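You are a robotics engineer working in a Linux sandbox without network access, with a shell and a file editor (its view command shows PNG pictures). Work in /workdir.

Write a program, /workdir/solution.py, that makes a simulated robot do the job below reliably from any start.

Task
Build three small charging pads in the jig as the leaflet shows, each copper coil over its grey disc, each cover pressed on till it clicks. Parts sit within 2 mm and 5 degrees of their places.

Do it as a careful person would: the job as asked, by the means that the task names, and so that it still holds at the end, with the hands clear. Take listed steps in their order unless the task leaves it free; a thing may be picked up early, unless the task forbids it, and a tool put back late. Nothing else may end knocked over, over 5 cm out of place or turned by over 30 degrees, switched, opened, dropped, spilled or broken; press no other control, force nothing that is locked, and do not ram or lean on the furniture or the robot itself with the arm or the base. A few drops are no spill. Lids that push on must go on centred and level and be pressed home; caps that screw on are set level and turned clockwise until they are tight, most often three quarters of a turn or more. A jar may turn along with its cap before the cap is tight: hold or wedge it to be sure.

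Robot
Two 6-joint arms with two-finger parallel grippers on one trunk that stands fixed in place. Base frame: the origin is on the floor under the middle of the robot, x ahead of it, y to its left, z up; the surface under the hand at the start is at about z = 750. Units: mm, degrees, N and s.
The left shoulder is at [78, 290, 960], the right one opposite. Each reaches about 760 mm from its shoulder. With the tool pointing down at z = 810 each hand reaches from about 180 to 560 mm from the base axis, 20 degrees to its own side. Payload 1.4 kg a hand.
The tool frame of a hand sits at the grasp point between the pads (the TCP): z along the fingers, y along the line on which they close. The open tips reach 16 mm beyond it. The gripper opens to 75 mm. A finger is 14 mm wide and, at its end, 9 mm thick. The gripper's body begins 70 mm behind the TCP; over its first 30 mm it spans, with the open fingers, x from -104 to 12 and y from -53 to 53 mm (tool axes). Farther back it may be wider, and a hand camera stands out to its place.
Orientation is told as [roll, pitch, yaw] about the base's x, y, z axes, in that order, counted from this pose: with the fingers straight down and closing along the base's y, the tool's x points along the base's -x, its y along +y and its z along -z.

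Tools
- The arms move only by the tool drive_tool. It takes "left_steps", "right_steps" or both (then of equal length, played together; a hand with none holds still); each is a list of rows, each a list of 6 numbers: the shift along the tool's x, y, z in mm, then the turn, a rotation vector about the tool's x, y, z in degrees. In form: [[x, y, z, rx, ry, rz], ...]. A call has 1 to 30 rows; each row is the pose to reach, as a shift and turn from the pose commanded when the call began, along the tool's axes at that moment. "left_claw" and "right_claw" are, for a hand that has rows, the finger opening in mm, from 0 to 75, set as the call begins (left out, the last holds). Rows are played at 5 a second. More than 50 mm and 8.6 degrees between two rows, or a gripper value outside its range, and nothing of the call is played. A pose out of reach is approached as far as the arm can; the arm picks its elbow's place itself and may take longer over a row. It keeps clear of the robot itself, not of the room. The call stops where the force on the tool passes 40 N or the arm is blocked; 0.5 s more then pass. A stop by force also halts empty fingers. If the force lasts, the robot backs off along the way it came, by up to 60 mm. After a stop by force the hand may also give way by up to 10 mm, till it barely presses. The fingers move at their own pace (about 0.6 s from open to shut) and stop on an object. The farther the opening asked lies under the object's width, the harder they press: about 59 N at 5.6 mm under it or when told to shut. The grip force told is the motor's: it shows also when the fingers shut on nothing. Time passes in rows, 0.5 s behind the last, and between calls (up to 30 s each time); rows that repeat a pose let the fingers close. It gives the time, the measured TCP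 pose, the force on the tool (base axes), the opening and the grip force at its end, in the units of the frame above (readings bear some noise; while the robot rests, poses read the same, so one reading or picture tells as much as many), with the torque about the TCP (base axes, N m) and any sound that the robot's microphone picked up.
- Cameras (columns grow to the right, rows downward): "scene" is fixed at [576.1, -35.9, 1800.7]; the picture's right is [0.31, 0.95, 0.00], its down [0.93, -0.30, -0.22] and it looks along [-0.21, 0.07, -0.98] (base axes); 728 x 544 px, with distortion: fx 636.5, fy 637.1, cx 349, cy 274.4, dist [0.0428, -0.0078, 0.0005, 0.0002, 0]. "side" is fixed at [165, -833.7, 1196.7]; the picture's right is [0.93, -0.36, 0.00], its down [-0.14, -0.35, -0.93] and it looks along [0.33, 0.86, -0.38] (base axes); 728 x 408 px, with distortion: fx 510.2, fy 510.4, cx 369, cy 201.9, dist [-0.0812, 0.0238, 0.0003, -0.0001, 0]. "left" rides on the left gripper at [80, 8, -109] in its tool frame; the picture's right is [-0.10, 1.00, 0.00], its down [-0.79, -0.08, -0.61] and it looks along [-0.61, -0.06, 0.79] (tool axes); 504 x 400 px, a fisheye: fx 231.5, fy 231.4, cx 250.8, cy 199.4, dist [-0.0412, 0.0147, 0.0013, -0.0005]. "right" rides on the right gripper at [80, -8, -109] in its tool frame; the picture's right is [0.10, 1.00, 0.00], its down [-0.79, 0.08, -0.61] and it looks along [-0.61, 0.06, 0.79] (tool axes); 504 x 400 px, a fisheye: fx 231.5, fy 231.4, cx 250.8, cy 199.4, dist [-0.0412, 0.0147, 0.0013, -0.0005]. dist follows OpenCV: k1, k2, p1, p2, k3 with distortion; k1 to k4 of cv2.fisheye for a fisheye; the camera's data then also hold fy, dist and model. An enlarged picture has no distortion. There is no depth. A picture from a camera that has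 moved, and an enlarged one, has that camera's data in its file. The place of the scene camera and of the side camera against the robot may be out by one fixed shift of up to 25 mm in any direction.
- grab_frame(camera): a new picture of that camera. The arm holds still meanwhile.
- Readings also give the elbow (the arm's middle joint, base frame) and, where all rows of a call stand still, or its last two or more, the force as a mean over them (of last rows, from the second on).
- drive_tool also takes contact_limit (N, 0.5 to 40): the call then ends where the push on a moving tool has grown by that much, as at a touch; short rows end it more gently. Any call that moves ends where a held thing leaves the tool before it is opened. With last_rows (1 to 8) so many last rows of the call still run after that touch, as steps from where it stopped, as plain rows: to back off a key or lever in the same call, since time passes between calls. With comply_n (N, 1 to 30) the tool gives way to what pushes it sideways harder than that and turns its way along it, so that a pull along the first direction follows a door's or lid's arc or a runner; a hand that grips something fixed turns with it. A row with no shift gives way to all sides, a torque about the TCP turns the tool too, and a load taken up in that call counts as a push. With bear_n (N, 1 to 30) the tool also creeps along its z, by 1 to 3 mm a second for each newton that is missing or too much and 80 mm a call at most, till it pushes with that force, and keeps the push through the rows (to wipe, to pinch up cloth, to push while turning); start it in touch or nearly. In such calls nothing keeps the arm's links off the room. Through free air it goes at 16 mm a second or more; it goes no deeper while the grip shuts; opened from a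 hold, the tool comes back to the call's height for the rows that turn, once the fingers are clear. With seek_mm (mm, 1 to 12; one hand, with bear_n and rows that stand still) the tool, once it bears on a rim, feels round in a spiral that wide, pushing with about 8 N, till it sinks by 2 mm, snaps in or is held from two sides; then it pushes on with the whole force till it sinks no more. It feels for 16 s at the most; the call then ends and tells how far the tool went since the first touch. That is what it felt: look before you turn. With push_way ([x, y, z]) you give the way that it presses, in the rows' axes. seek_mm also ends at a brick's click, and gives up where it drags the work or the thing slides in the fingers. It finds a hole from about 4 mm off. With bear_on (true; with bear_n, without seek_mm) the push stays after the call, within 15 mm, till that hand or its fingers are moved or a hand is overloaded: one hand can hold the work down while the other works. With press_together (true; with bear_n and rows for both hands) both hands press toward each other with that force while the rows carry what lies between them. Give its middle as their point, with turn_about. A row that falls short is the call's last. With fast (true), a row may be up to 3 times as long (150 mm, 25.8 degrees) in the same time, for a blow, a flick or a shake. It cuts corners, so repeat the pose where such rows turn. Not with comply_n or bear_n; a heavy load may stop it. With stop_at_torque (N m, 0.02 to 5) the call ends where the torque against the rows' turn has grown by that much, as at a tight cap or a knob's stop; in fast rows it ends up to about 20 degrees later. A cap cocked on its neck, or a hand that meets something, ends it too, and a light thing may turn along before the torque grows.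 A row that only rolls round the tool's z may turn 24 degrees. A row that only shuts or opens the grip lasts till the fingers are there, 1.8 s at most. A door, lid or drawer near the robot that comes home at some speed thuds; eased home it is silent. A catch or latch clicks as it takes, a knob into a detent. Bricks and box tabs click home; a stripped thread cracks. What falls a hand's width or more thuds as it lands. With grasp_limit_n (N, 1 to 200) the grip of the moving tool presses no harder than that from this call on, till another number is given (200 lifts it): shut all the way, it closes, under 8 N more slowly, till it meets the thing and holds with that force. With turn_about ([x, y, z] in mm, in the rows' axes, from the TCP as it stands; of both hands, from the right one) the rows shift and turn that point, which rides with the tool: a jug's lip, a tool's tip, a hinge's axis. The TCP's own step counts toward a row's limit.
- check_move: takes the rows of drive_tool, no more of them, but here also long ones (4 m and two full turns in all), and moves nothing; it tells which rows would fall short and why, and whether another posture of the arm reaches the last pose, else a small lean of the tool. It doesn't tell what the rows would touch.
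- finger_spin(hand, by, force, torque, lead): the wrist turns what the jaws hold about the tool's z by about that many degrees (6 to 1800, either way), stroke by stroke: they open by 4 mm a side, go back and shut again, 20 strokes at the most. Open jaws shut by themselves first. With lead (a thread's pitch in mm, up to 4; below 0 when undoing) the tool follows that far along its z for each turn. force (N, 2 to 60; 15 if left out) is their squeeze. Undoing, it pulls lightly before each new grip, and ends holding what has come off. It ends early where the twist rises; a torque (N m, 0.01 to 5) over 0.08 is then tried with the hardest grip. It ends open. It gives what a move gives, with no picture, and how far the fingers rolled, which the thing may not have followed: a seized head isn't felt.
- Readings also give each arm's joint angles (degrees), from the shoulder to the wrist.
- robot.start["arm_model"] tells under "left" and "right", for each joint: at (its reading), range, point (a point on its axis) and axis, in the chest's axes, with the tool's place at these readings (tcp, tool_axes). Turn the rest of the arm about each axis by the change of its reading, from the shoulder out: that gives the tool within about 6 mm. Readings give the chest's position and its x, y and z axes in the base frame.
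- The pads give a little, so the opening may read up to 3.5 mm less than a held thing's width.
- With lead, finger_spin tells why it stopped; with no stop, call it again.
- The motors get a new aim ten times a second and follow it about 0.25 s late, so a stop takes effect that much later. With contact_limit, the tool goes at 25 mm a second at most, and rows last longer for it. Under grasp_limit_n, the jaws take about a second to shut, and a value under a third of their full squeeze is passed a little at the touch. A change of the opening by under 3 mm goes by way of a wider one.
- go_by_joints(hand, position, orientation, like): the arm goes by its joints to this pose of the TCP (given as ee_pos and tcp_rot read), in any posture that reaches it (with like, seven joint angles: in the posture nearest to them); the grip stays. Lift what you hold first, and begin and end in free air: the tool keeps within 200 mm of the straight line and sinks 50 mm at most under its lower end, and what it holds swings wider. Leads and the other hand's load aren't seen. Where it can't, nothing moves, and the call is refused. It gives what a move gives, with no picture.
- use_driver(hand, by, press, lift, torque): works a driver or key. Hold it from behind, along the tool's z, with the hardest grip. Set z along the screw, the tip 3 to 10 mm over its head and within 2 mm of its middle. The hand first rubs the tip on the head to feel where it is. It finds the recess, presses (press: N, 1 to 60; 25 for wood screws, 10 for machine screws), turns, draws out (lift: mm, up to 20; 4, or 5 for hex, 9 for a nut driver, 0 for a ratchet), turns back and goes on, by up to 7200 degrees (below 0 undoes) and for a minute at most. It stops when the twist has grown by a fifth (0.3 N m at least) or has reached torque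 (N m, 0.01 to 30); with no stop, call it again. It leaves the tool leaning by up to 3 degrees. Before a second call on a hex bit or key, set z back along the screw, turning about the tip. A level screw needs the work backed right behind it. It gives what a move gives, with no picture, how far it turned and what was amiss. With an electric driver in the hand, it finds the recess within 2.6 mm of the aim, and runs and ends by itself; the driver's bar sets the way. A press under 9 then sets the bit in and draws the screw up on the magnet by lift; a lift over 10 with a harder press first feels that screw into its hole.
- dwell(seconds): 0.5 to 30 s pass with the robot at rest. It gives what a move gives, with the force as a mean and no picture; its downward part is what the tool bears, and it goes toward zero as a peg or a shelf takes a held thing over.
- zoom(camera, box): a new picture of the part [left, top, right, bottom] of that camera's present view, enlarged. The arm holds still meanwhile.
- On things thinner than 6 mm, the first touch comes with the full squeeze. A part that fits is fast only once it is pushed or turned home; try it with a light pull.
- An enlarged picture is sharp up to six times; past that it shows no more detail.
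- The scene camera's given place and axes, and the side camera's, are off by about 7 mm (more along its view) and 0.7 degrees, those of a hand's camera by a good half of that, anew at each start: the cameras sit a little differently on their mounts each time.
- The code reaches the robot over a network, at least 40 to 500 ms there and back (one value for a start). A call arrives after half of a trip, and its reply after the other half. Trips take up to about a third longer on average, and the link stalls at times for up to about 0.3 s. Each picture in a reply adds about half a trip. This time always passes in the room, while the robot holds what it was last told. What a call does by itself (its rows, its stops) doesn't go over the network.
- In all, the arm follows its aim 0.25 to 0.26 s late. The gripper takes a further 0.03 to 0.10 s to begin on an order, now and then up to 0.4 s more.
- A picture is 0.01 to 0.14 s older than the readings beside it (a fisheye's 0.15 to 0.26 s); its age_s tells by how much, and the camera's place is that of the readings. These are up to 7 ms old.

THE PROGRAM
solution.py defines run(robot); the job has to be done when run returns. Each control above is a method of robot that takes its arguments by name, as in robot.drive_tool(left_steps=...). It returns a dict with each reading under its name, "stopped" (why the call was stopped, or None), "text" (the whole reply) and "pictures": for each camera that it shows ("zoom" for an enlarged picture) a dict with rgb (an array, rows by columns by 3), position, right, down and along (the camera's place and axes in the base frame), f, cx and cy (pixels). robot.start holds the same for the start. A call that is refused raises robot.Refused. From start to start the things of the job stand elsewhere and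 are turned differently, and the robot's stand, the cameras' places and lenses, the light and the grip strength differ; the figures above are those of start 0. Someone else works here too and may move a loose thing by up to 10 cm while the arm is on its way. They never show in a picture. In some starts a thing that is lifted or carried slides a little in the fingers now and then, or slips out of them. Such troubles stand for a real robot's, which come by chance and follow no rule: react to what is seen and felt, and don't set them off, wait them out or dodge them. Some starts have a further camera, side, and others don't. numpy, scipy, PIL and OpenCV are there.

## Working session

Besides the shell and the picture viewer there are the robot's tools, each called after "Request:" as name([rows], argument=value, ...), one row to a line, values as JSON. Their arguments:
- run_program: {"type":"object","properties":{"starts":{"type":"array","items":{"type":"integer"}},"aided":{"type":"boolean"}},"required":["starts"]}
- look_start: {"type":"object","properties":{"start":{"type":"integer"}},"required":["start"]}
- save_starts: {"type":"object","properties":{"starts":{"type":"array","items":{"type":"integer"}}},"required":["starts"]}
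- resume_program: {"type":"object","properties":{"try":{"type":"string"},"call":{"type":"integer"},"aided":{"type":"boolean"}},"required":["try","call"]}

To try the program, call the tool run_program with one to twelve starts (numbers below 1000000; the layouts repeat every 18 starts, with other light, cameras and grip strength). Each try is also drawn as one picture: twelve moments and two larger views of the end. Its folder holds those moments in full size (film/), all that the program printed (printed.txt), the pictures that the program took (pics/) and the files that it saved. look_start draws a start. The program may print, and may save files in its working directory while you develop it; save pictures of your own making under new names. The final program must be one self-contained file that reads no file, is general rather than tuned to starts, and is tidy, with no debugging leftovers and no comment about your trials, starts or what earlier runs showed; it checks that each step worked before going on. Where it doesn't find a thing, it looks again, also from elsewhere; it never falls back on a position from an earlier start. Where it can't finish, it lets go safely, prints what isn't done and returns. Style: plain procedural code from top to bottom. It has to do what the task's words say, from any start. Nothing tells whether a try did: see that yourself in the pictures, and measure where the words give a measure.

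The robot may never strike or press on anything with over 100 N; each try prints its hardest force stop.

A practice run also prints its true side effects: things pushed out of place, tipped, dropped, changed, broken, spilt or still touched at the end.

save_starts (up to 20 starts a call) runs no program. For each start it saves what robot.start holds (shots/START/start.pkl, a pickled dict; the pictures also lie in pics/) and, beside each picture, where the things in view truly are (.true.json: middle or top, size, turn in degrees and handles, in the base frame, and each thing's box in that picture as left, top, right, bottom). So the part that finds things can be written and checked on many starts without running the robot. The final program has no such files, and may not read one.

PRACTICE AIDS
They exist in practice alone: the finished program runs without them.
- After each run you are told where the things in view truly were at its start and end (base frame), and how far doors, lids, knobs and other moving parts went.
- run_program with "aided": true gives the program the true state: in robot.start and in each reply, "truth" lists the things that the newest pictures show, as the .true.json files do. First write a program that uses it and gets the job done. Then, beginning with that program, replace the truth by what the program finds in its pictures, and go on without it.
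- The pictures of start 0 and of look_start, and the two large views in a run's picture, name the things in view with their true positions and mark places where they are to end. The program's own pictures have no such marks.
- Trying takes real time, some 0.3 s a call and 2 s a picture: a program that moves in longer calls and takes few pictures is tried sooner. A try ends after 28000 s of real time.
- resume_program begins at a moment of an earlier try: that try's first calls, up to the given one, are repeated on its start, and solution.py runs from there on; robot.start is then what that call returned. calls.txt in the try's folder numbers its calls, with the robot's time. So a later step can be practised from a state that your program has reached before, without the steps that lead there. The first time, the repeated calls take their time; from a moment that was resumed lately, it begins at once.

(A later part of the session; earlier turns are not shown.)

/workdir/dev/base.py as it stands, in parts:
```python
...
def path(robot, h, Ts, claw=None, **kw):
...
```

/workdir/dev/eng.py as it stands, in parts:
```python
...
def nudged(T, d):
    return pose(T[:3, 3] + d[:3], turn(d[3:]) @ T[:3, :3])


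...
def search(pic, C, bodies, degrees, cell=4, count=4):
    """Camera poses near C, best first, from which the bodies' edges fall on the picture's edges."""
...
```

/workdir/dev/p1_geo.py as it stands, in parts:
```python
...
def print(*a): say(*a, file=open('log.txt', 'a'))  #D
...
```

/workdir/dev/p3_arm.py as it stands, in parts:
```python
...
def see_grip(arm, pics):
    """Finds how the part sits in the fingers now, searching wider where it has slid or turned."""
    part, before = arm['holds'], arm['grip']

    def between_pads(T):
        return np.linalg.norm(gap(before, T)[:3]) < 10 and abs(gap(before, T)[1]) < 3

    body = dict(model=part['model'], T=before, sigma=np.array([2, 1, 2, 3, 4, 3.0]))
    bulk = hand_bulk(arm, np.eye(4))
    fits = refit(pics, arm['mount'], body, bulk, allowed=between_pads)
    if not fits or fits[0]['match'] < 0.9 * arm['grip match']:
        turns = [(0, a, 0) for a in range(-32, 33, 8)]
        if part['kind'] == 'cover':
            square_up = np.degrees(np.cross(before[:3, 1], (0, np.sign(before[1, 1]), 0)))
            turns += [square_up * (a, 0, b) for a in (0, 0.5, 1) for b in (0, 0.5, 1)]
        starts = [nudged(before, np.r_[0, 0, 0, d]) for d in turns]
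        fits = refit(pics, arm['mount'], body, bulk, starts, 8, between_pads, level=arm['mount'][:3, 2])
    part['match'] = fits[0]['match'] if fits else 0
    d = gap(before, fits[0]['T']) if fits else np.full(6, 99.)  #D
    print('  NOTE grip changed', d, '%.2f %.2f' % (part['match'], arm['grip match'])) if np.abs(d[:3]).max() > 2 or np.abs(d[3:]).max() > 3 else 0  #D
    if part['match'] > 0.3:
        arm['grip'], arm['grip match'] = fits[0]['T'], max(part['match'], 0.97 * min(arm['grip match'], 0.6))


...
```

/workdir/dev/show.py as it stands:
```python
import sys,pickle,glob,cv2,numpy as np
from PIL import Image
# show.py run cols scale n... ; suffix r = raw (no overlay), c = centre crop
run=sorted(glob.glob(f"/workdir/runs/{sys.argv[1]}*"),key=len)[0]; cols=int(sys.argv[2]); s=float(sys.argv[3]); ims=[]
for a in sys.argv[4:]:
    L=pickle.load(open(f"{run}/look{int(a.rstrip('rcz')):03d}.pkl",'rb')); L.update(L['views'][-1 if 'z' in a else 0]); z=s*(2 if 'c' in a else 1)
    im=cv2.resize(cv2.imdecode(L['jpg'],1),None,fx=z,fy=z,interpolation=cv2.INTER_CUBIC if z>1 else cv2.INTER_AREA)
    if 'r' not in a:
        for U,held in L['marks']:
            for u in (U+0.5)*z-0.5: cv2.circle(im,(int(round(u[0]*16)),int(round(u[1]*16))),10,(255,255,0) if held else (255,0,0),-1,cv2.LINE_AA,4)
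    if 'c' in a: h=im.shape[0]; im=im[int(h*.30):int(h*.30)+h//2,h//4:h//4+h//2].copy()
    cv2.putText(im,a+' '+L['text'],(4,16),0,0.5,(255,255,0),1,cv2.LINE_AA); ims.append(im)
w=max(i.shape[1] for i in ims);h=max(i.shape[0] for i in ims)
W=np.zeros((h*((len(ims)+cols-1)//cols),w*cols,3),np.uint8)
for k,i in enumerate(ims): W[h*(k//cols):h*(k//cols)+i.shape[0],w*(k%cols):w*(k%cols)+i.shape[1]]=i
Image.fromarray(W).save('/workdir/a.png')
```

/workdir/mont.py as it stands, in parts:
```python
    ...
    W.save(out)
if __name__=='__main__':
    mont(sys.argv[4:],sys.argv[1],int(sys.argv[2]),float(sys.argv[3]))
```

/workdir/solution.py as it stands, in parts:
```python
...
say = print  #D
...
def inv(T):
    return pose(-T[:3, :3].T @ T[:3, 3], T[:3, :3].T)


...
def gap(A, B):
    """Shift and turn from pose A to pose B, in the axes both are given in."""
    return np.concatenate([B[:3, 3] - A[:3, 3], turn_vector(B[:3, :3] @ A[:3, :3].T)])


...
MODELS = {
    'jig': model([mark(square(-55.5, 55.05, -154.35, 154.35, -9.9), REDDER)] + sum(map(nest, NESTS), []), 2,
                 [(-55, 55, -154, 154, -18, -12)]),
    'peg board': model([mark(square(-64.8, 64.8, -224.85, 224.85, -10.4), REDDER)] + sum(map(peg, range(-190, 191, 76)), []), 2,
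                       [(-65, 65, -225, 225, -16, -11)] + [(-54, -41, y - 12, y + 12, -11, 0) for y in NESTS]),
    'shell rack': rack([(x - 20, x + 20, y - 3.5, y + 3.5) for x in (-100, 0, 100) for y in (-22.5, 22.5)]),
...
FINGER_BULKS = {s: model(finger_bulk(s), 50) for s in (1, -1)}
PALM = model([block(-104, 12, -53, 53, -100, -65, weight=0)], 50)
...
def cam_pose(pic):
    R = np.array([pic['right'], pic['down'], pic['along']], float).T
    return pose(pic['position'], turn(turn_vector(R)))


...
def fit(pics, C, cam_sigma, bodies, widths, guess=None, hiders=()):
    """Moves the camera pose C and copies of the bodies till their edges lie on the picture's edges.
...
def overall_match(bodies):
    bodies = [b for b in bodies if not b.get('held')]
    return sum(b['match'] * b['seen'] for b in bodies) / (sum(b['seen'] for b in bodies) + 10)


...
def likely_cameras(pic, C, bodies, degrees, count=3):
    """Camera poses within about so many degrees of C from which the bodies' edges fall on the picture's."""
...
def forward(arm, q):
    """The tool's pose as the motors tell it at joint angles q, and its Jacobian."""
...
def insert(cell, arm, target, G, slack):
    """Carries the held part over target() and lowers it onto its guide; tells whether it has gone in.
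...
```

View /workdir/a.png

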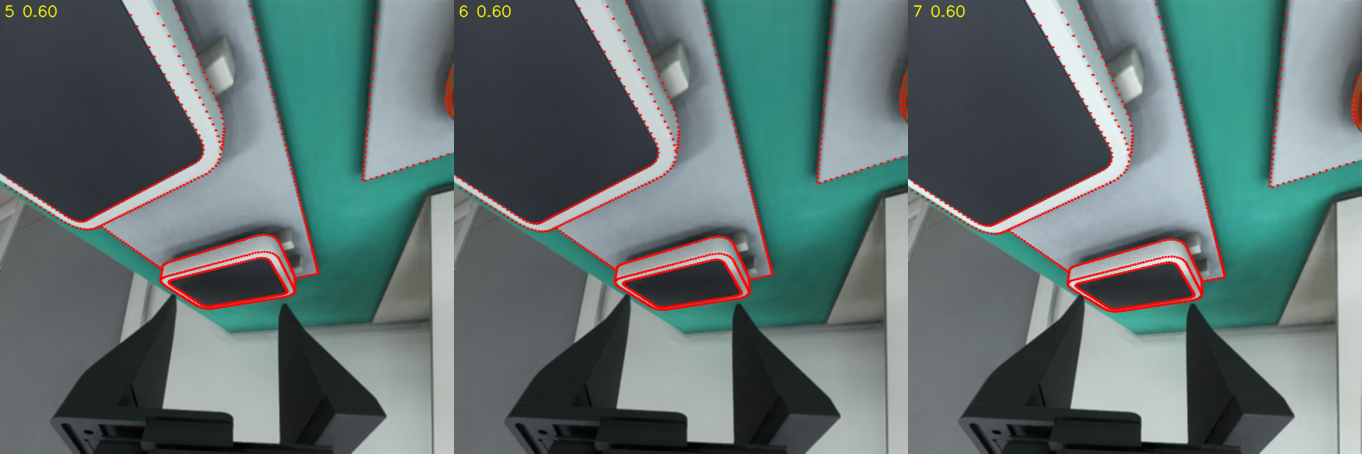

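```bash
cd /workdir; python - <<'E'
import pickle,numpy as np
np.set_printoptions(precision=2,suppress=True,linewidth=200)
def load(f):
    o=[]; f=open(f,'rb')
    while True:
        try:o.append(pickle.load(f))
        except EOFError: return o
J=load('runs/022_start3/jt.pkl')
for r in (520,470,380):
    print(r)
    for k,m in enumerate([m for m in J if m['r']==r]):
        if k%2: print('  q3 %.0f'%m['q'][2],'d',m['d'][1:4],'aim-q2',(m['aim']-m['q2'])[1:4],'miss',(m['q2']-m['q']-m['d']))
E
```

```text
520
  q3 28 d [-0.28 -0.    1.83] aim-q2 [-1.29 -0.45  1.18] miss [-0.08 -0.06  0.45 -0.63 -0.    0.01]
  q3 28 d [-0.   -0.79 -0.27] aim-q2 [ 0.11 -0.43 -0.53] miss [-0.02 -0.11 -0.17 -0.02 -0.03 -0.31]
  q3 29 d [ 0.   -0.    0.04] aim-q2 [ 0.13 -1.51  0.87] miss [-0.06 -0.13  1.51 -0.32  0.02  0.14]
  q3 26 d [0.19 0.75 0.35] aim-q2 [ 1.9  -0.96  1.18] miss [-0.01 -0.55  1.56 -0.63  0.08  0.09]
  q3 26 d [-0.33  0.12 -0.  ] aim-q2 [-1.54  0.9  -0.1 ] miss [-0.1   0.19 -0.3   0.1   0.    0.14]
  q3 24 d [ 0.11  2.57 -1.99] aim-q2 [ 0.21  1.81 -1.5 ] miss [ 0.01  1.14 -1.21  0.95 -0.04  0.1 ]
  q3 25 d [ 0.07  1.32 -0.97] aim-q2 [ 1.53 -0.58  0.12] miss [-0.08 -0.18  1.18 -0.67  0.03  0.09]
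470
  q3 39 d [-1.14  1.4  -0.69] aim-q2 [-1.92  0.71 -0.56] miss [ 0.02  0.57 -0.11  0.01 -0.01 -0.2 ]
  q3 40 d [0.   0.   0.66] aim-q2 [-0.1  -0.    0.36] miss [-0.13  0.1   0.    0.19  0.01  0.3 ]
  q3 40 d [0.01 0.   1.18] aim-q2 [ 1.19 -0.1   0.77] miss [-0.02  0.16  0.1  -0.22  0.02  0.15]
  q3 40 d [-1.    0.44 -0.55] aim-q2 [-1.83  0.63 -0.53] miss [-0.2   0.48 -0.03 -0.02 -0.02 -0.32]
  q3 41 d [-0.38 -0.   -0.73] aim-q2 [-1.56 -0.09 -0.6 ] miss [0.04 0.21 0.09 0.05 0.   0.29]
  q3 42 d [ 0.99 -0.   -0.  ] aim-q2 [ 1.43 -0.01 -0.  ] miss [-0.11 -0.08  0.01  0.    0.04 -0.12]
  q3 42 d [-0.   -2.19 -1.33] aim-q2 [ 0.03  0.24 -0.25] miss [ 0.19 -0.03 -0.84 -0.3   0.02 -0.39]
380
  q3 88 d [ 0.   -1.88  0.69] aim-q2 [-0.12 -0.35  0.32] miss [ 0.05  0.12 -0.25  0.23 -0.06  0.  ]
  q3 87 d [-0.   -0.47 -0.  ] aim-q2 [ 0.05 -1.07  0.1 ] miss [ 0.08 -0.05  0.47 -0.1   0.01  0.04]
  q3 87 d [-0.58  0.    0.21] aim-q2 [-1.14 -0.1   0.67] miss [ 0.24 -0.21  0.1  -0.12 -0.11  0.07]
  q3 87 d [ 0.    1.04 -0.  ] aim-q2 [-0.03  0.54 -0.03] miss [0.01 0.03 0.06 0.03 0.03 0.3 ]
  q3 86 d [-0.61 -0.   -0.  ] aim-q2 [-1.34 -0.04  0.03] miss [-0.09 -0.01  0.04 -0.03  0.02  0.11]
  q3 86 d [-0.    1.44 -0.91] aim-q2 [-0.15  0.75 -0.63] miss [ 0.28  0.15 -0.15  0.08  0.01 -0.38]
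  q3 88 d [-0.85 -1.47 -0.27] aim-q2 [-1.5  -0.68 -0.37] miss [-0.17  0.15  0.08 -0.18  0.08  0.03]
```

```bash
cd /workdir
cat > dev/t_stat.py <<'E'
import sys,glob,re,pickle,numpy as np
def load(f):
    o=[]; f=open(f,'rb')
    while True:
        try:o.append(pickle.load(f))
        except EOFError: return o
rows=[]
for d in sorted(glob.glob('/workdir/runs/%s_*'%sys.argv[1])):
    F=load(d+'/follows.pkl'); k=0; cur=None
    for l in open(d+'/log.txt'):
        if l.startswith('=='):
            m=re.search(r'== (\w+).*?(left|right) \((-?\d+), (-?[\d.]+)',l)
            cur=dict(run=d.split('start')[1],kind=m[1],pitch=int(m[3]),skew=float(m[4]),n=[0,0],el=[0,0],ph=0,bad=[0,0],downs=0) if m else None
            if cur: rows.append(cur)
        elif l.startswith('   move'):
            if cur and cur['ph']<2 and (cur['ph']==0 or not cur['downs']): cur['el'][cur['ph']]=F[k]['goal'][2]
            k+=1
        elif cur and l.startswith('  look') and cur['ph']<2:
            cur['n'][cur['ph']]+=1; cur['bad'][cur['ph']]+=float(l.split()[3])<0.47
        elif cur and l.startswith('  closed'): cur['ph']=1
        elif cur and l.startswith('  down'): cur['downs']+=1
        elif cur and (l.startswith('  inspect') or 'NOTE lost' in l): cur['picked']=cur['ph']>0; cur['ph']=2
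for kind in ('shell','disc','coil','board','cover'):
    R=[r for r in rows if r['kind']==kind]
    print(kind,'pick (pitch/elbow:looks)',' '.join('%d/%d:%d%s'%(r['pitch'],r['el'][0],r['n'][0],'' if r.get('picked') else 'X') for r in sorted(R,key=lambda r:r['el'][0])))
    print(kind,'put',' '.join('%d/%d:%d%s'%(r['pitch'],r['el'][1],r['n'][1],'d%d'%r['downs'] if r['downs']>1 else '') for r in sorted(R,key=lambda r:r['el'][1]) if r.get('picked')))
E
python dev/t_stat.py 021
```

```text
shell pick (pitch/elbow:looks) 5/27:3X 5/40:7 20/46:4 20/46:8 15/47:4 15/47:7 20/47:7 30/57:5 0/60:7 0/62:7 0/76:3 0/76:5 0/82:5 0/84:4 0/84:4 0/86:3 0/87:3 0/89:6 0/97:4 0/102:4 25/109:4 0/110:4 0/111:6 15/112:4 0/115:4 0/115:4 0/116:3 0/116:4 5/116:6 5/116:4 10/120:6 25/122:7 0/124:3 25/126:12X 20/127:6 0/140:3
shell put 5/32:8 20/39:6 15/41:24 5/42:9 10/43:7 25/46:6 0/48:9 0/50:7d2 0/55:11d2 25/59:8d2 0/65:7 0/65:9 0/67:8 0/67:7d2 0/77:7 5/80:6 30/83:6 0/86:9 0/86:8 0/87:6 20/87:9d2 0/87:8 0/88:6 0/89:7 0/89:8 0/90:8 0/93:6 0/103:8 0/104:1 0/109:6 20/122:6 15/122:6 15/122:6 20/123:7
disc pick (pitch/elbow:looks) 25/27:3X 25/36:8 10/37:5 15/37:11X 20/38:6X 20/38:3X 10/38:6 15/39:4X 20/41:5 25/41:7 25/42:5 20/43:4 20/43:9 15/43:4 25/43:4 20/44:4 15/44:6 15/44:6 25/45:7 15/46:6 20/48:5 20/49:8 20/49:4 10/49:6 15/50:3 20/53:9 15/53:3 20/55:3 5/58:4 10/60:5 10/60:3 10/61:8 10/72:3 0/80:6 10/82:3 0/100:4
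disc put 20/39:8 20/49:14d4 25/58:8d2 20/59:7 10/61:7 10/64:9 20/65:7 25/68:7 20/69:30d10 15/77:6 20/77:7 0/78:1 10/80:6 25/90:6 20/90:6 10/93:7 15/94:7 10/94:10 0/96:10 25/98:7 25/98:8 10/99:9 15/100:9 15/100:9 10/103:8 15/104:7 15/104:7 5/106:7 20/110:6 10/116:6 20/121:7d2
coil pick (pitch/elbow:looks) 10/27:15X 20/27:11X 15/27:3X 25/31:7 15/38:3 20/39:8 20/39:10 25/43:5 5/44:8 20/45:3X 10/48:7 30/49:9 15/49:4 20/50:5 15/51:5 20/51:8 25/52:4 20/52:3 20/53:4 10/53:5 30/53:6 25/54:11 20/54:9 15/54:5 35/54:4 35/54:4 20/59:6 5/59:7 10/61:4 35/62:5 15/62:9 10/65:4 30/65:7 10/70:3 5/71:3
coil put 25/27:1 25/32:17 15/36:12 15/42:10 15/43:9 5/44:6 20/50:6 25/53:7d2 5/62:8 5/64:8 30/65:8 20/73:6 10/77:9 35/84:7 20/85:6 20/85:6 10/90:8 30/91:9d2 35/94:8 10/95:6 20/99:8 10/100:9d2 20/101:6 20/105:6 35/111:0 20/111:7 25/112:7 15/114:6 15/116:6 30/116:6 10/120:6
board pick (pitch/elbow:looks) 0/27:7X 5/27:4X 15/34:12X 5/38:8 15/41:5 5/43:5 5/43:3 15/43:3 15/46:11 0/46:7 0/46:4 15/46:6 5/46:4 15/47:10 5/48:12X 5/48:6 5/48:7 0/49:7 10/49:5 0/51:3 10/51:5 5/52:5 5/52:5 5/52:4 5/54:7 0/57:5 0/62:6 0/62:6 0/69:4 0/71:4 0/75:4 0/97:4
board put 10/70:6 15/72:8 0/88:9d2 15/89:7 15/91:8 5/93:8 5/93:8 0/96:7 15/96:6 0/96:1 0/96:9 10/97:6 0/97:7 5/97:7 15/98:7d2 5/98:6 5/98:6 5/99:8d2 5/99:10 5/101:8 0/101:8d2 5/102:6 0/103:7 5/104:9 0/106:1 0/106:1 0/111:6 0/112:10
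cover pick (pitch/elbow:looks) 0/27:13X 0/27:12X -12/27:15X 0/27:11X 0/27:8X 0/27:5X -12/27:10X -12/31:12X -12/32:12X -12/32:12X -12/36:11X -12/36:12X 0/36:6 0/37:11X 0/38:11X 0/38:8 -12/38:11X -12/40:11X -12/41:11X -12/41:11X -12/41:11X -12/41:11X -12/42:11X -12/43:11X 0/51:6 0/52:6 0/52:6 0/58:3 0/74:5 0/75:4 0/78:3 0/83:3 0/91:4 25/93:3 25/94:5 0/94:3 0/95:4 0/98:5 0/99:3 0/107:4 0/107:3 15/108:4 15/109:6 0/113:3 10/115:3 15/120:3 0/121:3 25/123:3 0/125:3 0/134:6
cover put 10/33:117d6 25/40:22d6 0/42:69d21 0/43:8d2 0/44:7 25/46:67d23 0/47:33d4 15/48:12d2 25/49:8d2 15/50:14d4 15/52:7 0/60:88d23 0/60:8 0/65:83d18 0/65:7d2 0/78:7d2 0/78:6 0/84:84d19 0/84:9d2 0/85:6 0/86:82d23 0/101:7d2 0/102:7d2 0/106:1 0/106:1 0/106:1 0/119:6 0/119:6
```

```bash
cd /workdir/dev; cat > t_two.py <<'E'
import sys,glob
sys.path.insert(0,'/workdir')
from solution import *
import re
for run in sys.argv[1:]:
    L={int(l.split()[1]):l for l in open(f'/workdir/runs/{run}/log.txt') if l.startswith('  look')}
    D=[]
    for n,l in L.items():
        v=pickle.load(open(f'/workdir/runs/{run}/look{n:03d}.pkl','rb'))['views']
        if len(v)>1:
            d=gap(cam_pose(v[0]['pic']),cam_pose(v[1]['pic'])); D.append(np.linalg.norm(d[:3]))
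            m=float(l.split()[3])
            if D[-1]>0.5 or m<0.45: say(run,n,d,l[:60].strip(),v[0]['pic'].get('age_s'))
    say(np.percentile(D,[50,75,90,97,100]))
E
python t_two.py 021_start25 021_start26 | cut -c1-170 | head -60
```

```text
021_start25 13 [ 0.1  -0.2   0.9  -0.04 -0.04  0.  ] look 13 l 0.67  off [ 0.   -0.21 -0.37  0.06  0.09 -0.06] 0.228
021_start25 29 [-0.1   0.   -0.2   0.02  0.02  0.  ] look 29 l 0.44 [0.64 0.64] off [ 0.73  0.95 -1.56  0.64  0 0.229
021_start25 46 [-0.2   0.1   0.   -0.01  0.05  0.01] look 46 l 0.40 [0.64 0.64] off [-2.87 -0.33 -0.16 -0.22 -3 0.211
021_start25 76 [ 0.   -0.1   0.    0.01 -0.01 -0.  ] look 76 l 0.38 [0.6 0.6] off [-3.79  0.08 -0.82  0.95 -1.5 0.228
021_start25 79 [ 0.  0.  0. -0.  0.  0.] look 79 l 0.39  off [-2.54  0.15  0.64  0.86 -1.16  0.08] 0.215
021_start25 83 [ 0.    0.    0.1  -0.01 -0.02 -0.  ] look 83 l 0.44 [0.6 0.6] off [-0.1   1.51 -2.37  0.16  1.0 0.215
021_start25 142 [0. 0. 0. 0. 0. 0.] look 142 r 0.43  off [ 2.12  0.56 -0.23  0.38  1.43  0.14] 0.204
021_start25 225 [ 0.  0.  0. -0. -0. -0.] look 225 r 0.28 [0.38 0.38 0.38 0.38 0.38] off [-0.24  0.4 0.205
021_start25 236 [-0.1   0.1   0.    0.01 -0.01  0.03] look 236 r 0.32 [0.43 0.43 0.43 0.43 0.43] off [-0.72  0.7 0.203
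[0.   0.1  0.14 0.22 0.93]
021_start26 39 [ 0.1   0.    0.   -0.03 -0.06  0.  ] look 39 l 0.40 [0.56 0.56] off [ 1.61 -0.91 -1.58 -0.35  1 0.193
021_start26 68 [-0.1   0.1   0.1  -0.   -0.01  0.02] look 68 l 0.43 [0.56 0.56] off [-2.83  0.09 -0.4   0.53 -1 0.204
021_start26 109 [-0.7  -0.1   0.2  -0.07  0.22 -0.  ] look 109 r 0.40  off [-2.19 -0.16  1.29  0.15 -1.71  0.04] 0.177
021_start26 111 [-0.4  -0.2  -0.3  -0.05  0.13  0.01] look 111 r 0.43  off [ 0.7  -0.4  -1.35 -0.35  1.93 -0.02] 0.169
021_start26 114 [-0.5  -0.2   0.4  -0.06  0.17 -0.  ] look 114 r 0.42  off [-1.54 -0.57 -0.44  0.25 -1.56  0.13] 0.166
021_start26 117 [-1.1  -0.6  -1.6  -0.17  0.44  0.  ] look 117 r 0.58 [0.62 0.62] off [ 1.22  0.55  3.91  0.36 - 0.169
021_start26 122 [ 0.  0.  0.  0.  0. -0.] look 122 r 0.43  off [-1.87 -0.74  0.9   0.16 -1.47 -0.04] 0.194
021_start26 131 [ 0.    0.    0.1   0.01 -0.   -0.  ] look 131 r 0.32 [0.53 0.53] off [-1.85 -3.38 -6.13 -0.81 - 0.186
021_start26 135 [-0.6  -0.7  -1.3  -0.31  0.21  0.02] look 135 r 0.34  off [ 4.13  0.81 -0.3  -0.2  -0.6  -0.4 ] 0.179
021_start26 138 [ 0.2   0.6   1.2   0.22 -0.14 -0.01] look 138 r 0.41  off [-1.47  0.2   1.68  0.63 -0.39 -0.15] 0.197
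021_start26 144 [-0.3  -0.3   0.1  -0.12  0.09 -0.  ] look 144 r 0.30  off [-0.13  0.72 -1.33 -0.49  0.8  -0.5 ] 0.17
021_start26 149 [-0.5   0.    0.5  -0.06  0.25  0.01] look 149 r 0.42 [0.67 0.67] off [-3.77 -0.32  0.06  0.3  - 0.176
021_start26 150 [ 0.9   0.3   1.2   0.09 -0.3  -0.01] look 150 r 0.61 [0.68 0.68] off [ 1.44  0.86 -1.07 -0.08 0.195
021_start26 176 [ 0.8   0.2   0.9   0.19 -0.43 -0.01] look 176 r 0.55 [0.54 0.54 0.54] off [ 1.96  1.11  3.3   0 0.173
021_start26 177 [ 0.1   0.2  -0.4   0.02 -0.07  0.  ] look 177 r 0.43  off [-0.91 -0.6  -0.52 -0.08  0.11 -0.09] 0.173
021_start26 214 [ 0.    0.    0.    0.01 -0.    0.  ] look 214 r 0.43 [0.52 0.52 0.52 0.52] off [ 2.11 -2.25  0. 0.165
021_start26 225 [ 0.   -0.1   0.1  -0.03  0.02  0.  ] look 225 r 0.43 [0.49 0.49] off [ 0.37  0.4   0.39  0.13 - 0.179
021_start26 226 [0. 0. 0. 0. 0. 0.] look 226 r 0.43 [0.48 0.48 0.48] off [-0.39  0.66  1.42 -0 0.186
021_start26 227 [0. 0. 0. 0. 0. 0.] look 227 r 0.43 [0.48 0.48 0.48] off [-0.24 -0.51 -1.48 -0 0.169
021_start26 228 [ 0.  0.  0. -0. -0. -0.] look 228 r 0.44 [0.49 0.49] off [ 0.25 -0.08  0.14  0.08 - 0.168
021_start26 229 [ 0.  0.  0. -0. -0. -0.] look 229 r 0.44 [0.49 0.49] off [ 0.46 -0.37 -0.29 -0.06 - 0.176
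021_start26 230 [ 0.    0.1   0.1  -0.02  0.01 -0.  ] look 230 r 0.44 [0.48 0.48 0.48] off [-0.14  0.73  1.47  0 0.19
021_start26 231 [ 0.    0.    0.    0.   -0.01 -0.  ] look 231 r 0.44 [0.49 0.49] off [ 0.26 -0.7   0.31  0.01 0.197
021_start26 232 [0. 0. 0. 0. 0. 0.] look 232 r 0.44 [0.48 0.48] off [-0.36  0.06 -1.8  -0.1 0.176
021_start26 234 [ 0.1  0.   0.   0.   0.  -0. ] look 234 r 0.44 [0.49 0.49] off [-0.18  0.71  0.12  0.02 - 0.193
021_start26 235 [0. 0. 0. 0. 0. 0.] look 235 r 0.44 [0.49 0.49] off [-0.12 -0.07  1.49  0.05 - 0.186
021_start26 236 [ 0.  0.  0.  0.  0. -0.] look 236 r 0.44 [0.49 0.49 0.49] off [0.27 0.41 0.7  0.09 0.182
021_start26 237 [ 0.  0.  0.  0. -0. -0.] look 237 r 0.44 [0.49 0.49] off [-0.33 -0.61 -2.11 -0.12 0.178
021_start26 238 [ 0.  0.  0. -0.  0.  0.] look 238 r 0.44 [0.49 0.49] off [-0.24  0.4   0.05 -0.01 0.165
021_start26 239 [ 0.    0.    0.   -0.01  0.   -0.  ] look 239 r 0.43 [0.49 0.49 0.49] off [-0.3   0.09 -0.08  0 0.166
021_start26 240 [ 0.  0.  0.  0. -0.  0.] look 240 r 0.44 [0.49 0.49] off [-0.23 -0.07  0.17  0.05 0.174
021_start26 241 [ 0.  0.  0. -0.  0. -0.] look 241 r 0.44 [0.49 0.49 0.49] off [ 0.75 -0.08  1.31  0 0.191
021_start26 242 [ 0.   0.1  0.   0.  -0.  -0. ] look 242 r 0.44 [0.49 0.49] off [ 0.52 -0.25  0.4   0.04 0.188
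021_start26 243 [0. 0. 0. 0. 0. 0.] look 243 r 0.44 [0.48 0.48 0.48] off [ 0.01 -0.05 -1.82 -0 0.19
021_start26 244 [-0.2   0.2   0.   -0.01  0.01  0.03] look 244 r 0.44 [0.49 0.49 0.49] off [-0.55  0.67  1.52  0 0.177
021_start26 245 [ 0.    0.1   0.    0.   -0.01 -0.01] look 245 r 0.43 [0.48 0.48] off [-0.18 -0.37  0.48  0.04 - 0.181
021_start26 246 [0. 0. 0. 0. 0. 0.] look 246 r 0.44 [0.5 0.5 0.5] off [ 0.61 -0.34 -1.82 -0.13 0.184
021_start26 247 [0. 0. 0. 0. 0. 0.] look 247 r 0.35 [0.42 0.42 0.42 0.42 0.42 0.42] off [-0.72 0.189
021_start26 248 [0. 0. 0. 0. 0. 0.] look 248 r 0.41 [0.48 0.48 0.48 0.48 0.48] off [-0.98 -0.2 0.171
021_start26 250 [0. 0. 0. 0. 0. 0.] look 250 r 0.44 [0.49 0.49] off [-0.07  0.3  -0.21  0.04 0.167
021_start26 251 [0. 0. 0. 0. 0. 0.] look 251 r 0.44 [0.49 0.49] off [ 0.96 -0.22  1.68  0.03 - 0.195
021_start26 252 [ 0.  0.  0.  0. -0. -0.] look 252 r 0.44 [0.49 0.49 0.49] off [-0.28 -0.25 -0.46  0 0.183
021_start26 258 [0. 0. 0. 0. 0. 0.] look 258 r 0.44 [0.5 0.5] off [-0.56  0.35 -0.23  0.07  0. 0.17
021_start26 259 [ 0.  0.  0.  0. -0.  0.] look 259 r 0.44 [0.5 0.5 0.5] off [-0.03 -0.11 -0.13  0.04 0.195
021_start26 267 [ 0.    0.   -0.1   0.   -0.    0.01] look 267 r 0.44 [0.49 0.49] off [-0.13  0.26 -0.1  -0.04 - 0.168
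021_start26 279 [0. 0. 0. 0. 0. 0.] look 279 r 0.30 [0.4 0.4 0.4 0.4 0.4 0.4] off [ 0.01  0.43 0.185
021_start26 293 [ 0.    0.    0.    0.   -0.   -0.01] look 293 r 0.32 [0.42 0.42 0.42 0.42 0.42] off [ 0.1  -0.3 0.195
021_start26 311 [ 0.2   0.3   0.5   0.09 -0.09 -0.01] look 311 r 0.60  off [ 0.04  0.17 -0.12  0.03 -0.    0.09] 0.188
021_start26 331 [ 0.1   0.    0.    0.01 -0.01 -0.01] look 331 r 0.35 [0.46 0.46 0.46 0.46 0.46] off [ 0.87  0.1 0.197
021_start26 336 [-0.1   0.    0.    0.01  0.01 -0.  ] look 336 l 0.36 [0.46 0.46 0.46 0.46 0.46] off [-0.38 -0.5 0.217
```

```bash
cd /workdir; python dev/show.py 021_start25 3 1.0 76 76z 78z; python dev/show.py 021_start25 3 1.0 76 76z 78z >/dev/null; grep "look 7[678] " runs/021_start25/log.txt | cut -c1-250
```

```text
  look 76 l 0.38 [0.6 0.6] off [-3.79  0.08 -0.82  0.95 -1.56  0.22] pe:0.42/310 di:0.24/122 di:0.29/221 di:0.24/129 co:0.33/67 co:0.24/72 bo:0.55/256 bo:0.53/120 cpu 1.3
  look 77 l 0.54  off [ 2.99 -0.22 -1.33 -0.62  2.43 -0.24] pe:0.64/298 di:0.49/118 di:0.48/221 di:0.53/88 co:0.43/65 co:0.50/71 bo:0.54/269 bo:0.53/136 ji:0.82/21 cpu 0.9
  look 78 l 0.59  off [ 1.   -0.24  0.23  0.16  0.39  0.19] pe:0.71/305 di:0.52/120 di:0.50/216 di:0.55/91 co:0.52/71 bo:0.60/268 bo:0.55/135 ji:0.84/23 cpu 0.6
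```

View /workdir/a.png

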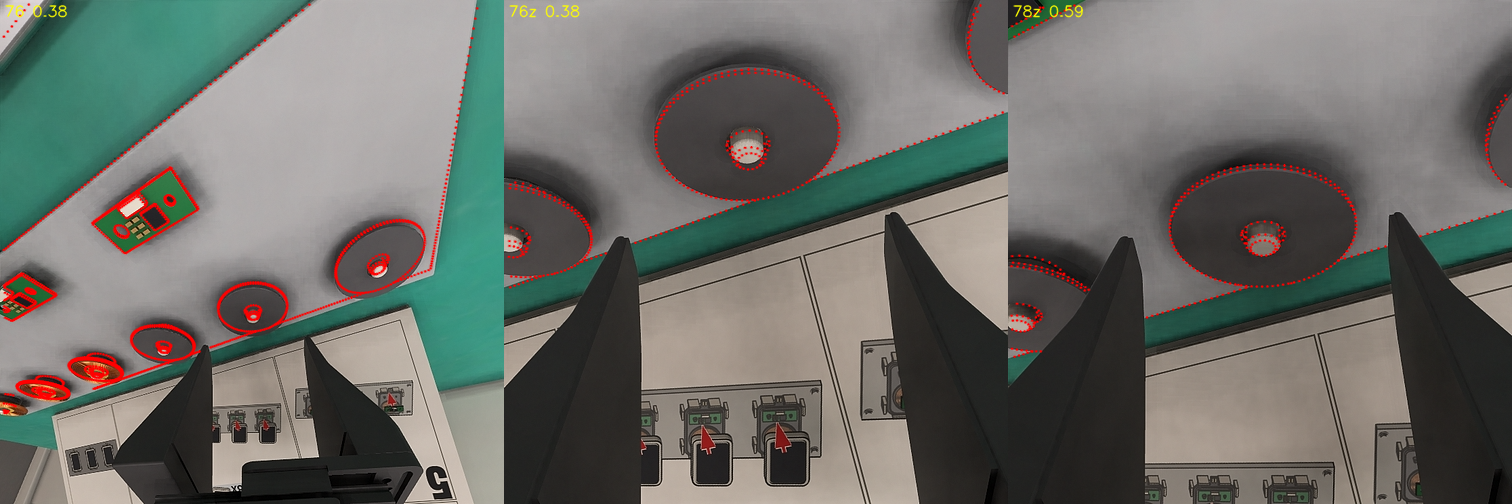

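```bash
cd /workdir/dev; cat > t_joint.py <<'E'
import sys,glob
sys.path.insert(0,'/workdir')
from solution import *
def load_look(run,n):
    L=pickle.load(open(f'/workdir/runs/{run}/look{n:03d}.pkl','rb'))
    pics=[dict(v['pic'],rgb=cv2.imdecode(v['jpg'],1)) for v in L['views']]
    rest=iter([FINGER_BULKS[1],FINGER_BULKS[-1],PALM])
    return pics,L['C'],[dict(b,model=MODELS[b['model']] if b['model'] else next(rest),kind=b['model']) for b in L['bodies']]
if __name__=='__main__':
  rng=np.random.default_rng(0); R=[]
  for run in sys.argv[1:]:
    L={int(l.split()[1]):l for l in open(f'/workdir/runs/{run}/log.txt') if l.startswith('  look')}
    for n,l in L.items():
        if n>190 or float(l.split()[3])>0.47 and n%8: continue
        pics,C,bodies=load_look(run,n)
        if len(pics)<2: continue
        def scene(K): return [dict(b,T=K@inv(C)@b['T']) if b.get('held') else b for b in bodies]
        sp=np.repeat([5,1.2],3)
        K,B=max([fit(pics[:1],K,sp,scene(K),(8,5,3,1.5,1)) for K in likely_cameras(pics[0],C,bodies,2)+[C]],key=lambda f:overall_match(f[1]))
        o=[overall_match(B)]
        for w in ((5,3,2,1.5,1),(3,2,1.5,1),(1.5,1.5,1,1)):
            K2,B2=fit(pics,K,sp,scene(K),w,B); o.append(overall_match(B2))
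        R.append(o)
        if np.ptp(o[1:])>0.03: say(run,n,l.split()[3],np.array(o))
  R=np.array(R); say(len(R),R.mean(0))
E
OMP_NUM_THREADS=1 python t_joint.py 021_start25 021_start26 021_start21 > /tmp/a.txt & OMP_NUM_THREADS=1 python t_joint.py 021_start19 021_start2 021_start3 021_start0 > /tmp/b.txt; wait; cat /tmp/a.txt /tmp/b.txt
```

```text
021_start25 20 0.47 [0.66 0.48 0.49 0.43]
021_start25 29 0.44 [0.64 0.45 0.45 0.42]
021_start25 76 0.38 [0.59 0.39 0.44 0.44]
021_start25 79 0.39 [0.59 0.4  0.45 0.45]
021_start25 106 0.47 [0.65 0.45 0.49 0.48]
021_start26 39 0.40 [0.56 0.41 0.44 0.44]
021_start26 114 0.42 [0.59 0.42 0.41 0.44]
021_start26 138 0.41 [0.52 0.42 0.42 0.36]
021_start26 149 0.42 [0.67 0.42 0.48 0.48]
77 [0.59 0.55 0.55 0.55]
021_start19 186 0.45 [0.54 0.45 0.45 0.41]
84 [0.58 0.57 0.57 0.57]
```

```bash
cd /workdir/dev; cat > t_j2.py <<'E'
from t_joint import *
for run,n in (('021_start25',20),('021_start25',29),('021_start25',76),('021_start25',79),('021_start25',106),('021_start25',78),('021_start26',39),('021_start26',149),('021_start26',114)):
    pics,C,bodies=load_look(run,n)
    def scene(K): return [dict(b,T=K@inv(C)@b['T']) if b.get('held') else b for b in bodies]
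    sp=np.repeat([5,1.2],3)
    K,B=max([fit(pics[:1],K,sp,scene(K),(8,5,3,1.5,1)) for K in likely_cameras(pics[0],C,bodies,2)+[C]],key=lambda f:overall_match(f[1]))
    B0=[dict(b,sigma=np.zeros(6)) for b in B]
    K2,B2=max([fit(pics[1:],k,(.01,.01,.01,1,1,1),B0,(8,5,3,1.5,1)) for k in [K]+[nudged(K,np.r_[0,0,0,K[:3,:3]@d]) for d in ((.5,0,0),(-.5,0,0),(0,.5,0),(0,-.5,0))]],key=lambda f:overall_match(f[1]))
    say(run,n,'%.2f %.2f'%(overall_match(B),overall_match(B2)),gap(np.eye(4),inv(K)@K2)[3:],[(p['f'],p['cx'],p['cy'],p.get('age_s')) for p in pics])
E
OMP_NUM_THREADS=1 python t_j2.py; cd ..; python - <<'E'
import re
for run,ns in (('021_start25',(20,29,76,79,106)),('021_start26',(39,149,114))):
    L=open(f'runs/{run}/log.txt').read().splitlines()
    for n in ns:
        i=[k for k,l in enumerate(L) if l.startswith('  look %d '%n)][0]
        print(n,re.sub(' +',' ',[l for l in L[:i] if 'move' in l][-1])[:150])
E
```

```text
021_start25 20 0.66 0.53 [-0.46 -0.21 -0.48] [(245.8, 254.0, 362.6, 0.203), (654.4, 247.7, 284.1, 0.223)]
021_start25 29 0.64 0.48 [0.52 0.03 0.17] [(245.8, 254.0, 362.6, 0.229), (654.4, 247.7, 284.1, 0.206)]
021_start25 76 0.59 0.50 [-1.12 -0.03  0.15] [(245.8, 254.0, 362.6, 0.228), (654.4, 247.7, 284.1, 0.205)]
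021_start25 79 0.59 0.48 [-1.06 -0.03  0.12] [(245.8, 254.0, 362.6, 0.215), (654.4, 247.7, 284.1, 0.202)]
021_start25 106 0.65 0.49 [-0.99  0.03  0.26] [(245.8, 254.0, 362.6, 0.216), (654.4, 247.7, 284.1, 0.226)]
021_start25 78 0.60 0.55 [ 0.02 -0.03 -0.06] [(245.8, 254.0, 362.6, 0.216), (654.4, 247.7, 284.1, 0.227)]
021_start26 39 0.56 0.43 [ 0.92 -0.08  0.  ] [(245.8, 254.0, 362.6, 0.193), (654.4, 247.7, 284.1, 0.187)]
021_start26 149 0.67 0.48 [-1.19 -0.08 -0.17] [(245.8, 254.0, 362.6, 0.176), (654.4, 247.7, 284.1, 0.17)]
021_start26 114 0.59 0.42 [-0.84 -0.03 -0.12] [(245.8, 254.0, 362.6, 0.166), (654.4, 247.7, 284.1, 0.194)]
20  move 121.0s dq [ 0. -0.33 0. -0.13 0. 0. ] miss [-0.04 -0.72 0.93 -0.4 -0.01 -0.08] [-0.24 0.84 2.15]
29  move 161.6s dq [-0.04 -0.68 -4.37 5.02 -0.05 -0.08] miss [-0.11 -0.31 1.11 -0.51 -0.02 -0.11] [-0.45 2.13 -2.28]
76  move 401.1s dq [-0.42 2.37 3.04 -5.53 -0.82 -0.32] miss [-0.06 -0.66 -1.11 0.29 0.06 -0.02] [ 5.3 -1.21 11.91]
79  move 413.0s dq [ 0. -1.23 0.48 -0.86 0.2 0. ] miss [ 0.03 0.7 -0.27 0.06 0.1 0.03] [-0.92 0.35 -5.36]
106  move 528.8s dq [ 0. -0.71 0. -0.55 -0.23 -0.22] miss [ 0.03 -0.08 0.5 -0.45 -0.07 -0.03] [-0.31 -0.43 -1.5 ]
39  move 225.5s dq [ 0.07 0.23 9.83 -8.82 -0.1 0.02] miss [-0.02 0.96 -1.02 0.7 -0.08 -0.03] [-1.19 0.51 -4.61]
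149  move 762.0s dq [-0.19 0.56 7.77 -8.01 -0.33 -0.29] miss [ 0.14 0.57 -1.02 0.01 0.1 0.15] [ 2.45 1.78 -0.31]
114  move 614.8s dq [ 0. 0. 2.91 -0.99 0. -0.09] miss [ 0.02 -0.55 0.74 -0.6 0.02 0.08] [0.77 0.53 1.87]
```

```bash
cd /workdir/dev; cat > t_j3.py <<'E'
from t_joint import *
import re
def load(f):
    o=[]; f=open(f,'rb')
    while True:
        try:o.append(pickle.load(f))
        except EOFError: return o
out=[]
for run in sys.argv[2:]:
    F=load(f'/workdir/runs/{run}/follows.pkl'); k=0
    for l in open(f'/workdir/runs/{run}/log.txt'):
        if l.startswith('   move'): k+=1
        if l.startswith('== cover'): break
        if not l.startswith('  look'): continue
        n=int(l.split()[1]); pics,C,bodies=load_look(run,n)
        if len(pics)<2: continue
        def scene(K): return [dict(b,T=K@inv(C)@b['T']) if b.get('held') else b for b in bodies]
        sp=np.repeat([5,1.2],3); m=float(l.split()[3])
        K,B=max([fit(pics[:1],K,sp,scene(K),(8,5,3,1.5,1) if m<.55 else (3,1.5,1)) for K in (likely_cameras(pics[0],C,bodies,2) if m<.55 else [])+[C]],key=lambda f:overall_match(f[1]))
        B0=[dict(b,sigma=np.zeros(6)) for b in B]
        for b in B0:
            if b.get('held') and b['kind']: b['model']=dict(b['model'],W=b['model']['W']*0)
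        K2,B2=max([fit(pics[1:],k_,(.01,.01,.01,1,1,1),B0,(6,3,1.5,1)) for k_ in [K]+[nudged(K,np.r_[0,0,0,K[:3,:3]@d]) for d in ((.7,0,0),(-.7,0,0))]],key=lambda f:overall_match(f[1]))
        off=np.array(re.search(r'off \[(.*?)\]',l)[1].split(),float)
        out.append(dict(run=run,n=n,rel=gap(np.eye(4),inv(K)@K2)[3:],q=F[k-1]['q'],f=F[k-1],wide=off+gap(C,K),K=K,m=(m,overall_match(B),overall_match(B2)),held=any(b.get('held') and b['kind'] for b in bodies),read=cam_pose(pics[0])))
pickle.dump(out,open(sys.argv[1],'wb'))
E
OMP_NUM_THREADS=1 python t_j3.py /tmp/j1.pkl 021_start25 021_start19 & OMP_NUM_THREADS=1 python t_j3.py /tmp/j2.pkl 021_start26 021_start21; wait; python - <<'E'
import pickle,numpy as np
np.set_printoptions(precision=2,suppress=True,linewidth=200)
O=pickle.load(open('/tmp/j1.pkl','rb'))+pickle.load(open('/tmp/j2.pkl','rb'))
for o in O: o['pitch']=180-o['q'][1]-o['q'][2]-o['q'][3]; o['big']=abs(o['rel'][0])>0.3 and o['m'][2]>0.4
print(len(O),sum(o['big'] for o in O))
P=np.array([o['pitch'] for o in O]); E=np.array([o['q'][2] for o in O]); B=np.array([o['big'] for o in O])
pe=[-20,-5,0,5,10,15,20,25,30,45]; ee=[20,35,45,55,70,140]
print('pitch\\elbow',ee)
for a,b in zip(pe,pe[1:]):
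    print(a,b,' '.join('%2d/%-3d'%(B[s].sum(),s.sum()) for s in [(P>=a)&(P<b)&(E>=c)&(E<d) for c,d in zip(ee,ee[1:])]))
for o in [o for o in O if o['big']][:25]: print(o['run'][4:],o['n'],'%.0f %.0f'%(o['pitch'],o['q'][2]),o['rel'],'wide vs expected',o['wide'][3:],'dq',(o['f']['goal']-o['f']['start'])[1:4],o['held'])
E
```

```text
695 45
pitch\elbow [20, 35, 45, 55, 70, 140]
-20 -5  0/0    0/0    0/0    0/0    0/0  
-5 0  0/0    0/0    0/0    0/15   1/24 
0 5  2/18   0/15   0/5    0/3    4/69 
5 10  1/4    0/5    4/34   0/2    0/38 
10 15  1/5    2/33   0/17   0/12   0/37 
15 20  4/22   8/43   4/50   0/25   0/57 
20 25  5/18   5/26   0/17   1/7    0/30 
25 30  0/0    1/7    1/19   0/9    0/5  
30 45  0/0    0/0    1/19   0/5    0/0  
start25 6 4 111 [ 1.26  0.1  -0.28] wide vs expected [-0.01 -0.12 -0.12] dq [-3.27 -1.69  4.93] True
start25 7 13 32 [-0.38 -0.29 -0.22] wide vs expected [ 1.06  0.13 -0.08] dq [ 40.28 -78.22  29.2 ] True
start25 20 15 47 [-0.46 -0.21 -0.48] wide vs expected [0.15 0.2  0.08] dq [-0.33  0.   -0.13] True
start25 29 13 39 [0.52 0.03 0.17] wide vs expected [-0.    0.07  0.08] dq [-0.68 -4.37  5.02] False
start25 34 3 77 [0.44 0.6  0.56] wide vs expected [ 0.2  -0.25 -0.01] dq [ 0.   -0.31  0.  ] False
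start25 46 24 44 [-0.95  0.09  0.06] wide vs expected [-0.27  0.24  0.01] dq [ 0.33  9.01 -9.65] False
start25 76 24 38 [-1.12 -0.03  0.15] wide vs expected [0.51 1.04 0.07] dq [ 2.37  3.04 -5.53] False
start25 79 22 41 [-1.06 -0.03  0.12] wide vs expected [0.19 0.4  0.02] dq [-1.23  0.48 -0.86] False
start25 83 24 42 [-1.66  0.04  0.21] wide vs expected [0.15 0.99 0.08] dq [ 3.06  2.4  -5.27] False
start25 89 23 42 [ 0.32 -0.05 -0.11] wide vs expected [-0.01 -0.2   0.06] dq [ 0.   -0.89  0.72] False
start25 100 15 40 [0.46 0.22 0.29] wide vs expected [-0.27 -0.22 -0.02] dq [ 0.16 -0.69  0.  ] True
start25 105 17 43 [ 1.07 -0.08 -0.  ] wide vs expected [-0.14 -0.37  0.06] dq [ 2.01  2.54 -5.14] False
start25 106 18 43 [-0.99  0.03  0.26] wide vs expected [ 0.8  -0.18 -0.22] dq [-0.71  0.   -0.55] False
start25 114 18 43 [-0.49 -0.04  0.2 ] wide vs expected [0.06 0.2  0.04] dq [ 0.14  0.   -0.17] False
start25 116 17 43 [ 1.52 -0.12 -0.41] wide vs expected [-0.12 -0.56  0.04] dq [ 0.   -0.93  0.31] False
start25 119 16 37 [-0.6  -0.01  0.13] wide vs expected [0.09 0.5  0.12] dq [-0.26 -4.97  5.46] False
start25 125 18 45 [-0.38 -0.06  0.03] wide vs expected [ 0.02  0.06 -0.09] dq [ 0.   -0.63  0.38] False
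start25 142 17 34 [ 0.83 -0.01 -0.05] wide vs expected [ 0.19 -0.2   0.01] dq [-0.87  0.   -0.35] False
start25 155 19 49 [-1.31 -0.1  -0.26] wide vs expected [-0.09  0.28  0.06] dq [ 3.08  4.09 -6.23] False
start25 159 19 50 [-0.36 -0.04  0.03] wide vs expected [ 0.03 -0.09  0.11] dq [ 1.27  6.88 -8.06] False
start25 188 7 46 [ 0.43  0.06 -0.06] wide vs expected [-0.08 -0.2   0.11] dq [ 0.4   7.51 -8.18] False
start25 189 8 47 [ 0.62  0.1  -0.02] wide vs expected [ 0.18 -0.69 -0.2 ] dq [-1.33  0.   -0.22] False
start25 195 9 51 [0.57 0.09 0.01] wide vs expected [-0.08 -0.29 -0.01] dq [ 0.   -0.54  0.55] False
start25 205 9 48 [-0.59 -0.16  0.04] wide vs expected [ 0.02  0.18 -0.03] dq [ 0.    0.24 -0.19] False
start19 9 5 122 [ 1.14 -0.35  0.94] wide vs expected [-0.07  0.07  0.04] dq [-3.72 -1.72  5.44] True
```

```bash
cd /workdir/dev; python - <<'E'
import sys
sys.path.insert(0,'/workdir')
from solution import *
O=pickle.load(open('/tmp/j1.pkl','rb'))
S=pickle.load(open('/workdir/shots/7/start.pkl','rb'))
cp=pickle.load(open('/workdir/runs/021_start25/cp_1119.pkl','rb')); A={a['name']:a for a in cp['arms']}
O=[o for o in O if o['run']=='021_start25' and o['f']['name']=='left']
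M=[inv(forward(A['left'],o['q'])[0])@o['read'] for o in O]
ref=M[2]; D=np.array([gap(ref,m) for m in M]); D-=np.median(D,0)
say('std',D.std(0))
for o,d in zip(O,D):
    if 72<o['n']<90 or abs(o['rel'][0])>0.8: say(o['n'],'%.0f'%o['q'][2],d,'rel',o['rel'][:1],'wide',o['wide'][[0,2,4]])
E
```

```text
std [0.5  0.53 0.34 0.04 0.06 0.03]
6 111 [ 0.62 -1.52 -0.02 -0.   -0.06 -0.  ] rel [1.26] wide [-0.52 -0.62 -0.12]
46 44 [ 0.16  0.56  0.38  0.04  0.03 -0.  ] rel [-0.95] wide [2.77 5.57 0.24]
73 87 [ 0.25 -1.08 -0.54  0.06  0.01  0.06] rel [0.03] wide [-0.31 -0.39 -0.14]
76 38 [-0.03 -0.    0.27  0.02 -0.   -0.  ] rel [-1.12] wide [0.96 1.   1.04]
77 38 [-0.33  0.25  0.23 -0.01  0.01  0.05] rel [0.22] wide [ 2.11 -1.53  2.02]
78 41 [-0.28 -0.07 -0.03 -0.01  0.03 -0.05] rel [0.02] wide [0.82 0.18 0.31]
79 41 [-0.19  0.29  0.21 -0.03 -0.03 -0.04] rel [-1.06] wide [0.51 0.47 0.4 ]
80 39 [-0.41 -0.25  0.48  0.03  0.05 -0.  ] rel [0.11] wide [ 1.22 -1.38  0.85]
83 42 [-1.75  0.09 -0.27 -0.04 -0.25 -0.01] rel [-1.66] wide [-0.15 -2.4   0.99]
84 39 [ 0.14  0.89  1.31  0.06  0.27 -0.09] rel [0.09] wide [ 0.23  1.6  -0.71]
87 40 [ 0.33  0.34  0.31 -0.   -0.    0.02] rel [0.03] wide [-0.3  -1.92  0.64]
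88 44 [-0.07  0.24  0.02 -0.   -0.04 -0.01] rel [-0.02] wide [1.36 0.85 0.19]
89 42 [ 0.01  0.04  0.17 -0.06 -0.03 -0.05] rel [0.32] wide [-1.06 -0.03 -0.2 ]
105 43 [ 0.48  0.17  0.02  0.02  0.11 -0.03] rel [1.07] wide [ 1.    1.94 -0.37]
106 43 [-0.23  0.18  0.14 -0.   -0.01 -0.04] rel [-0.99] wide [-1.9  -2.2  -0.18]
116 43 [ 0.05  0.69 -0.08 -0.03 -0.   -0.01] rel [1.52] wide [ 2.21  3.23 -0.56]
```

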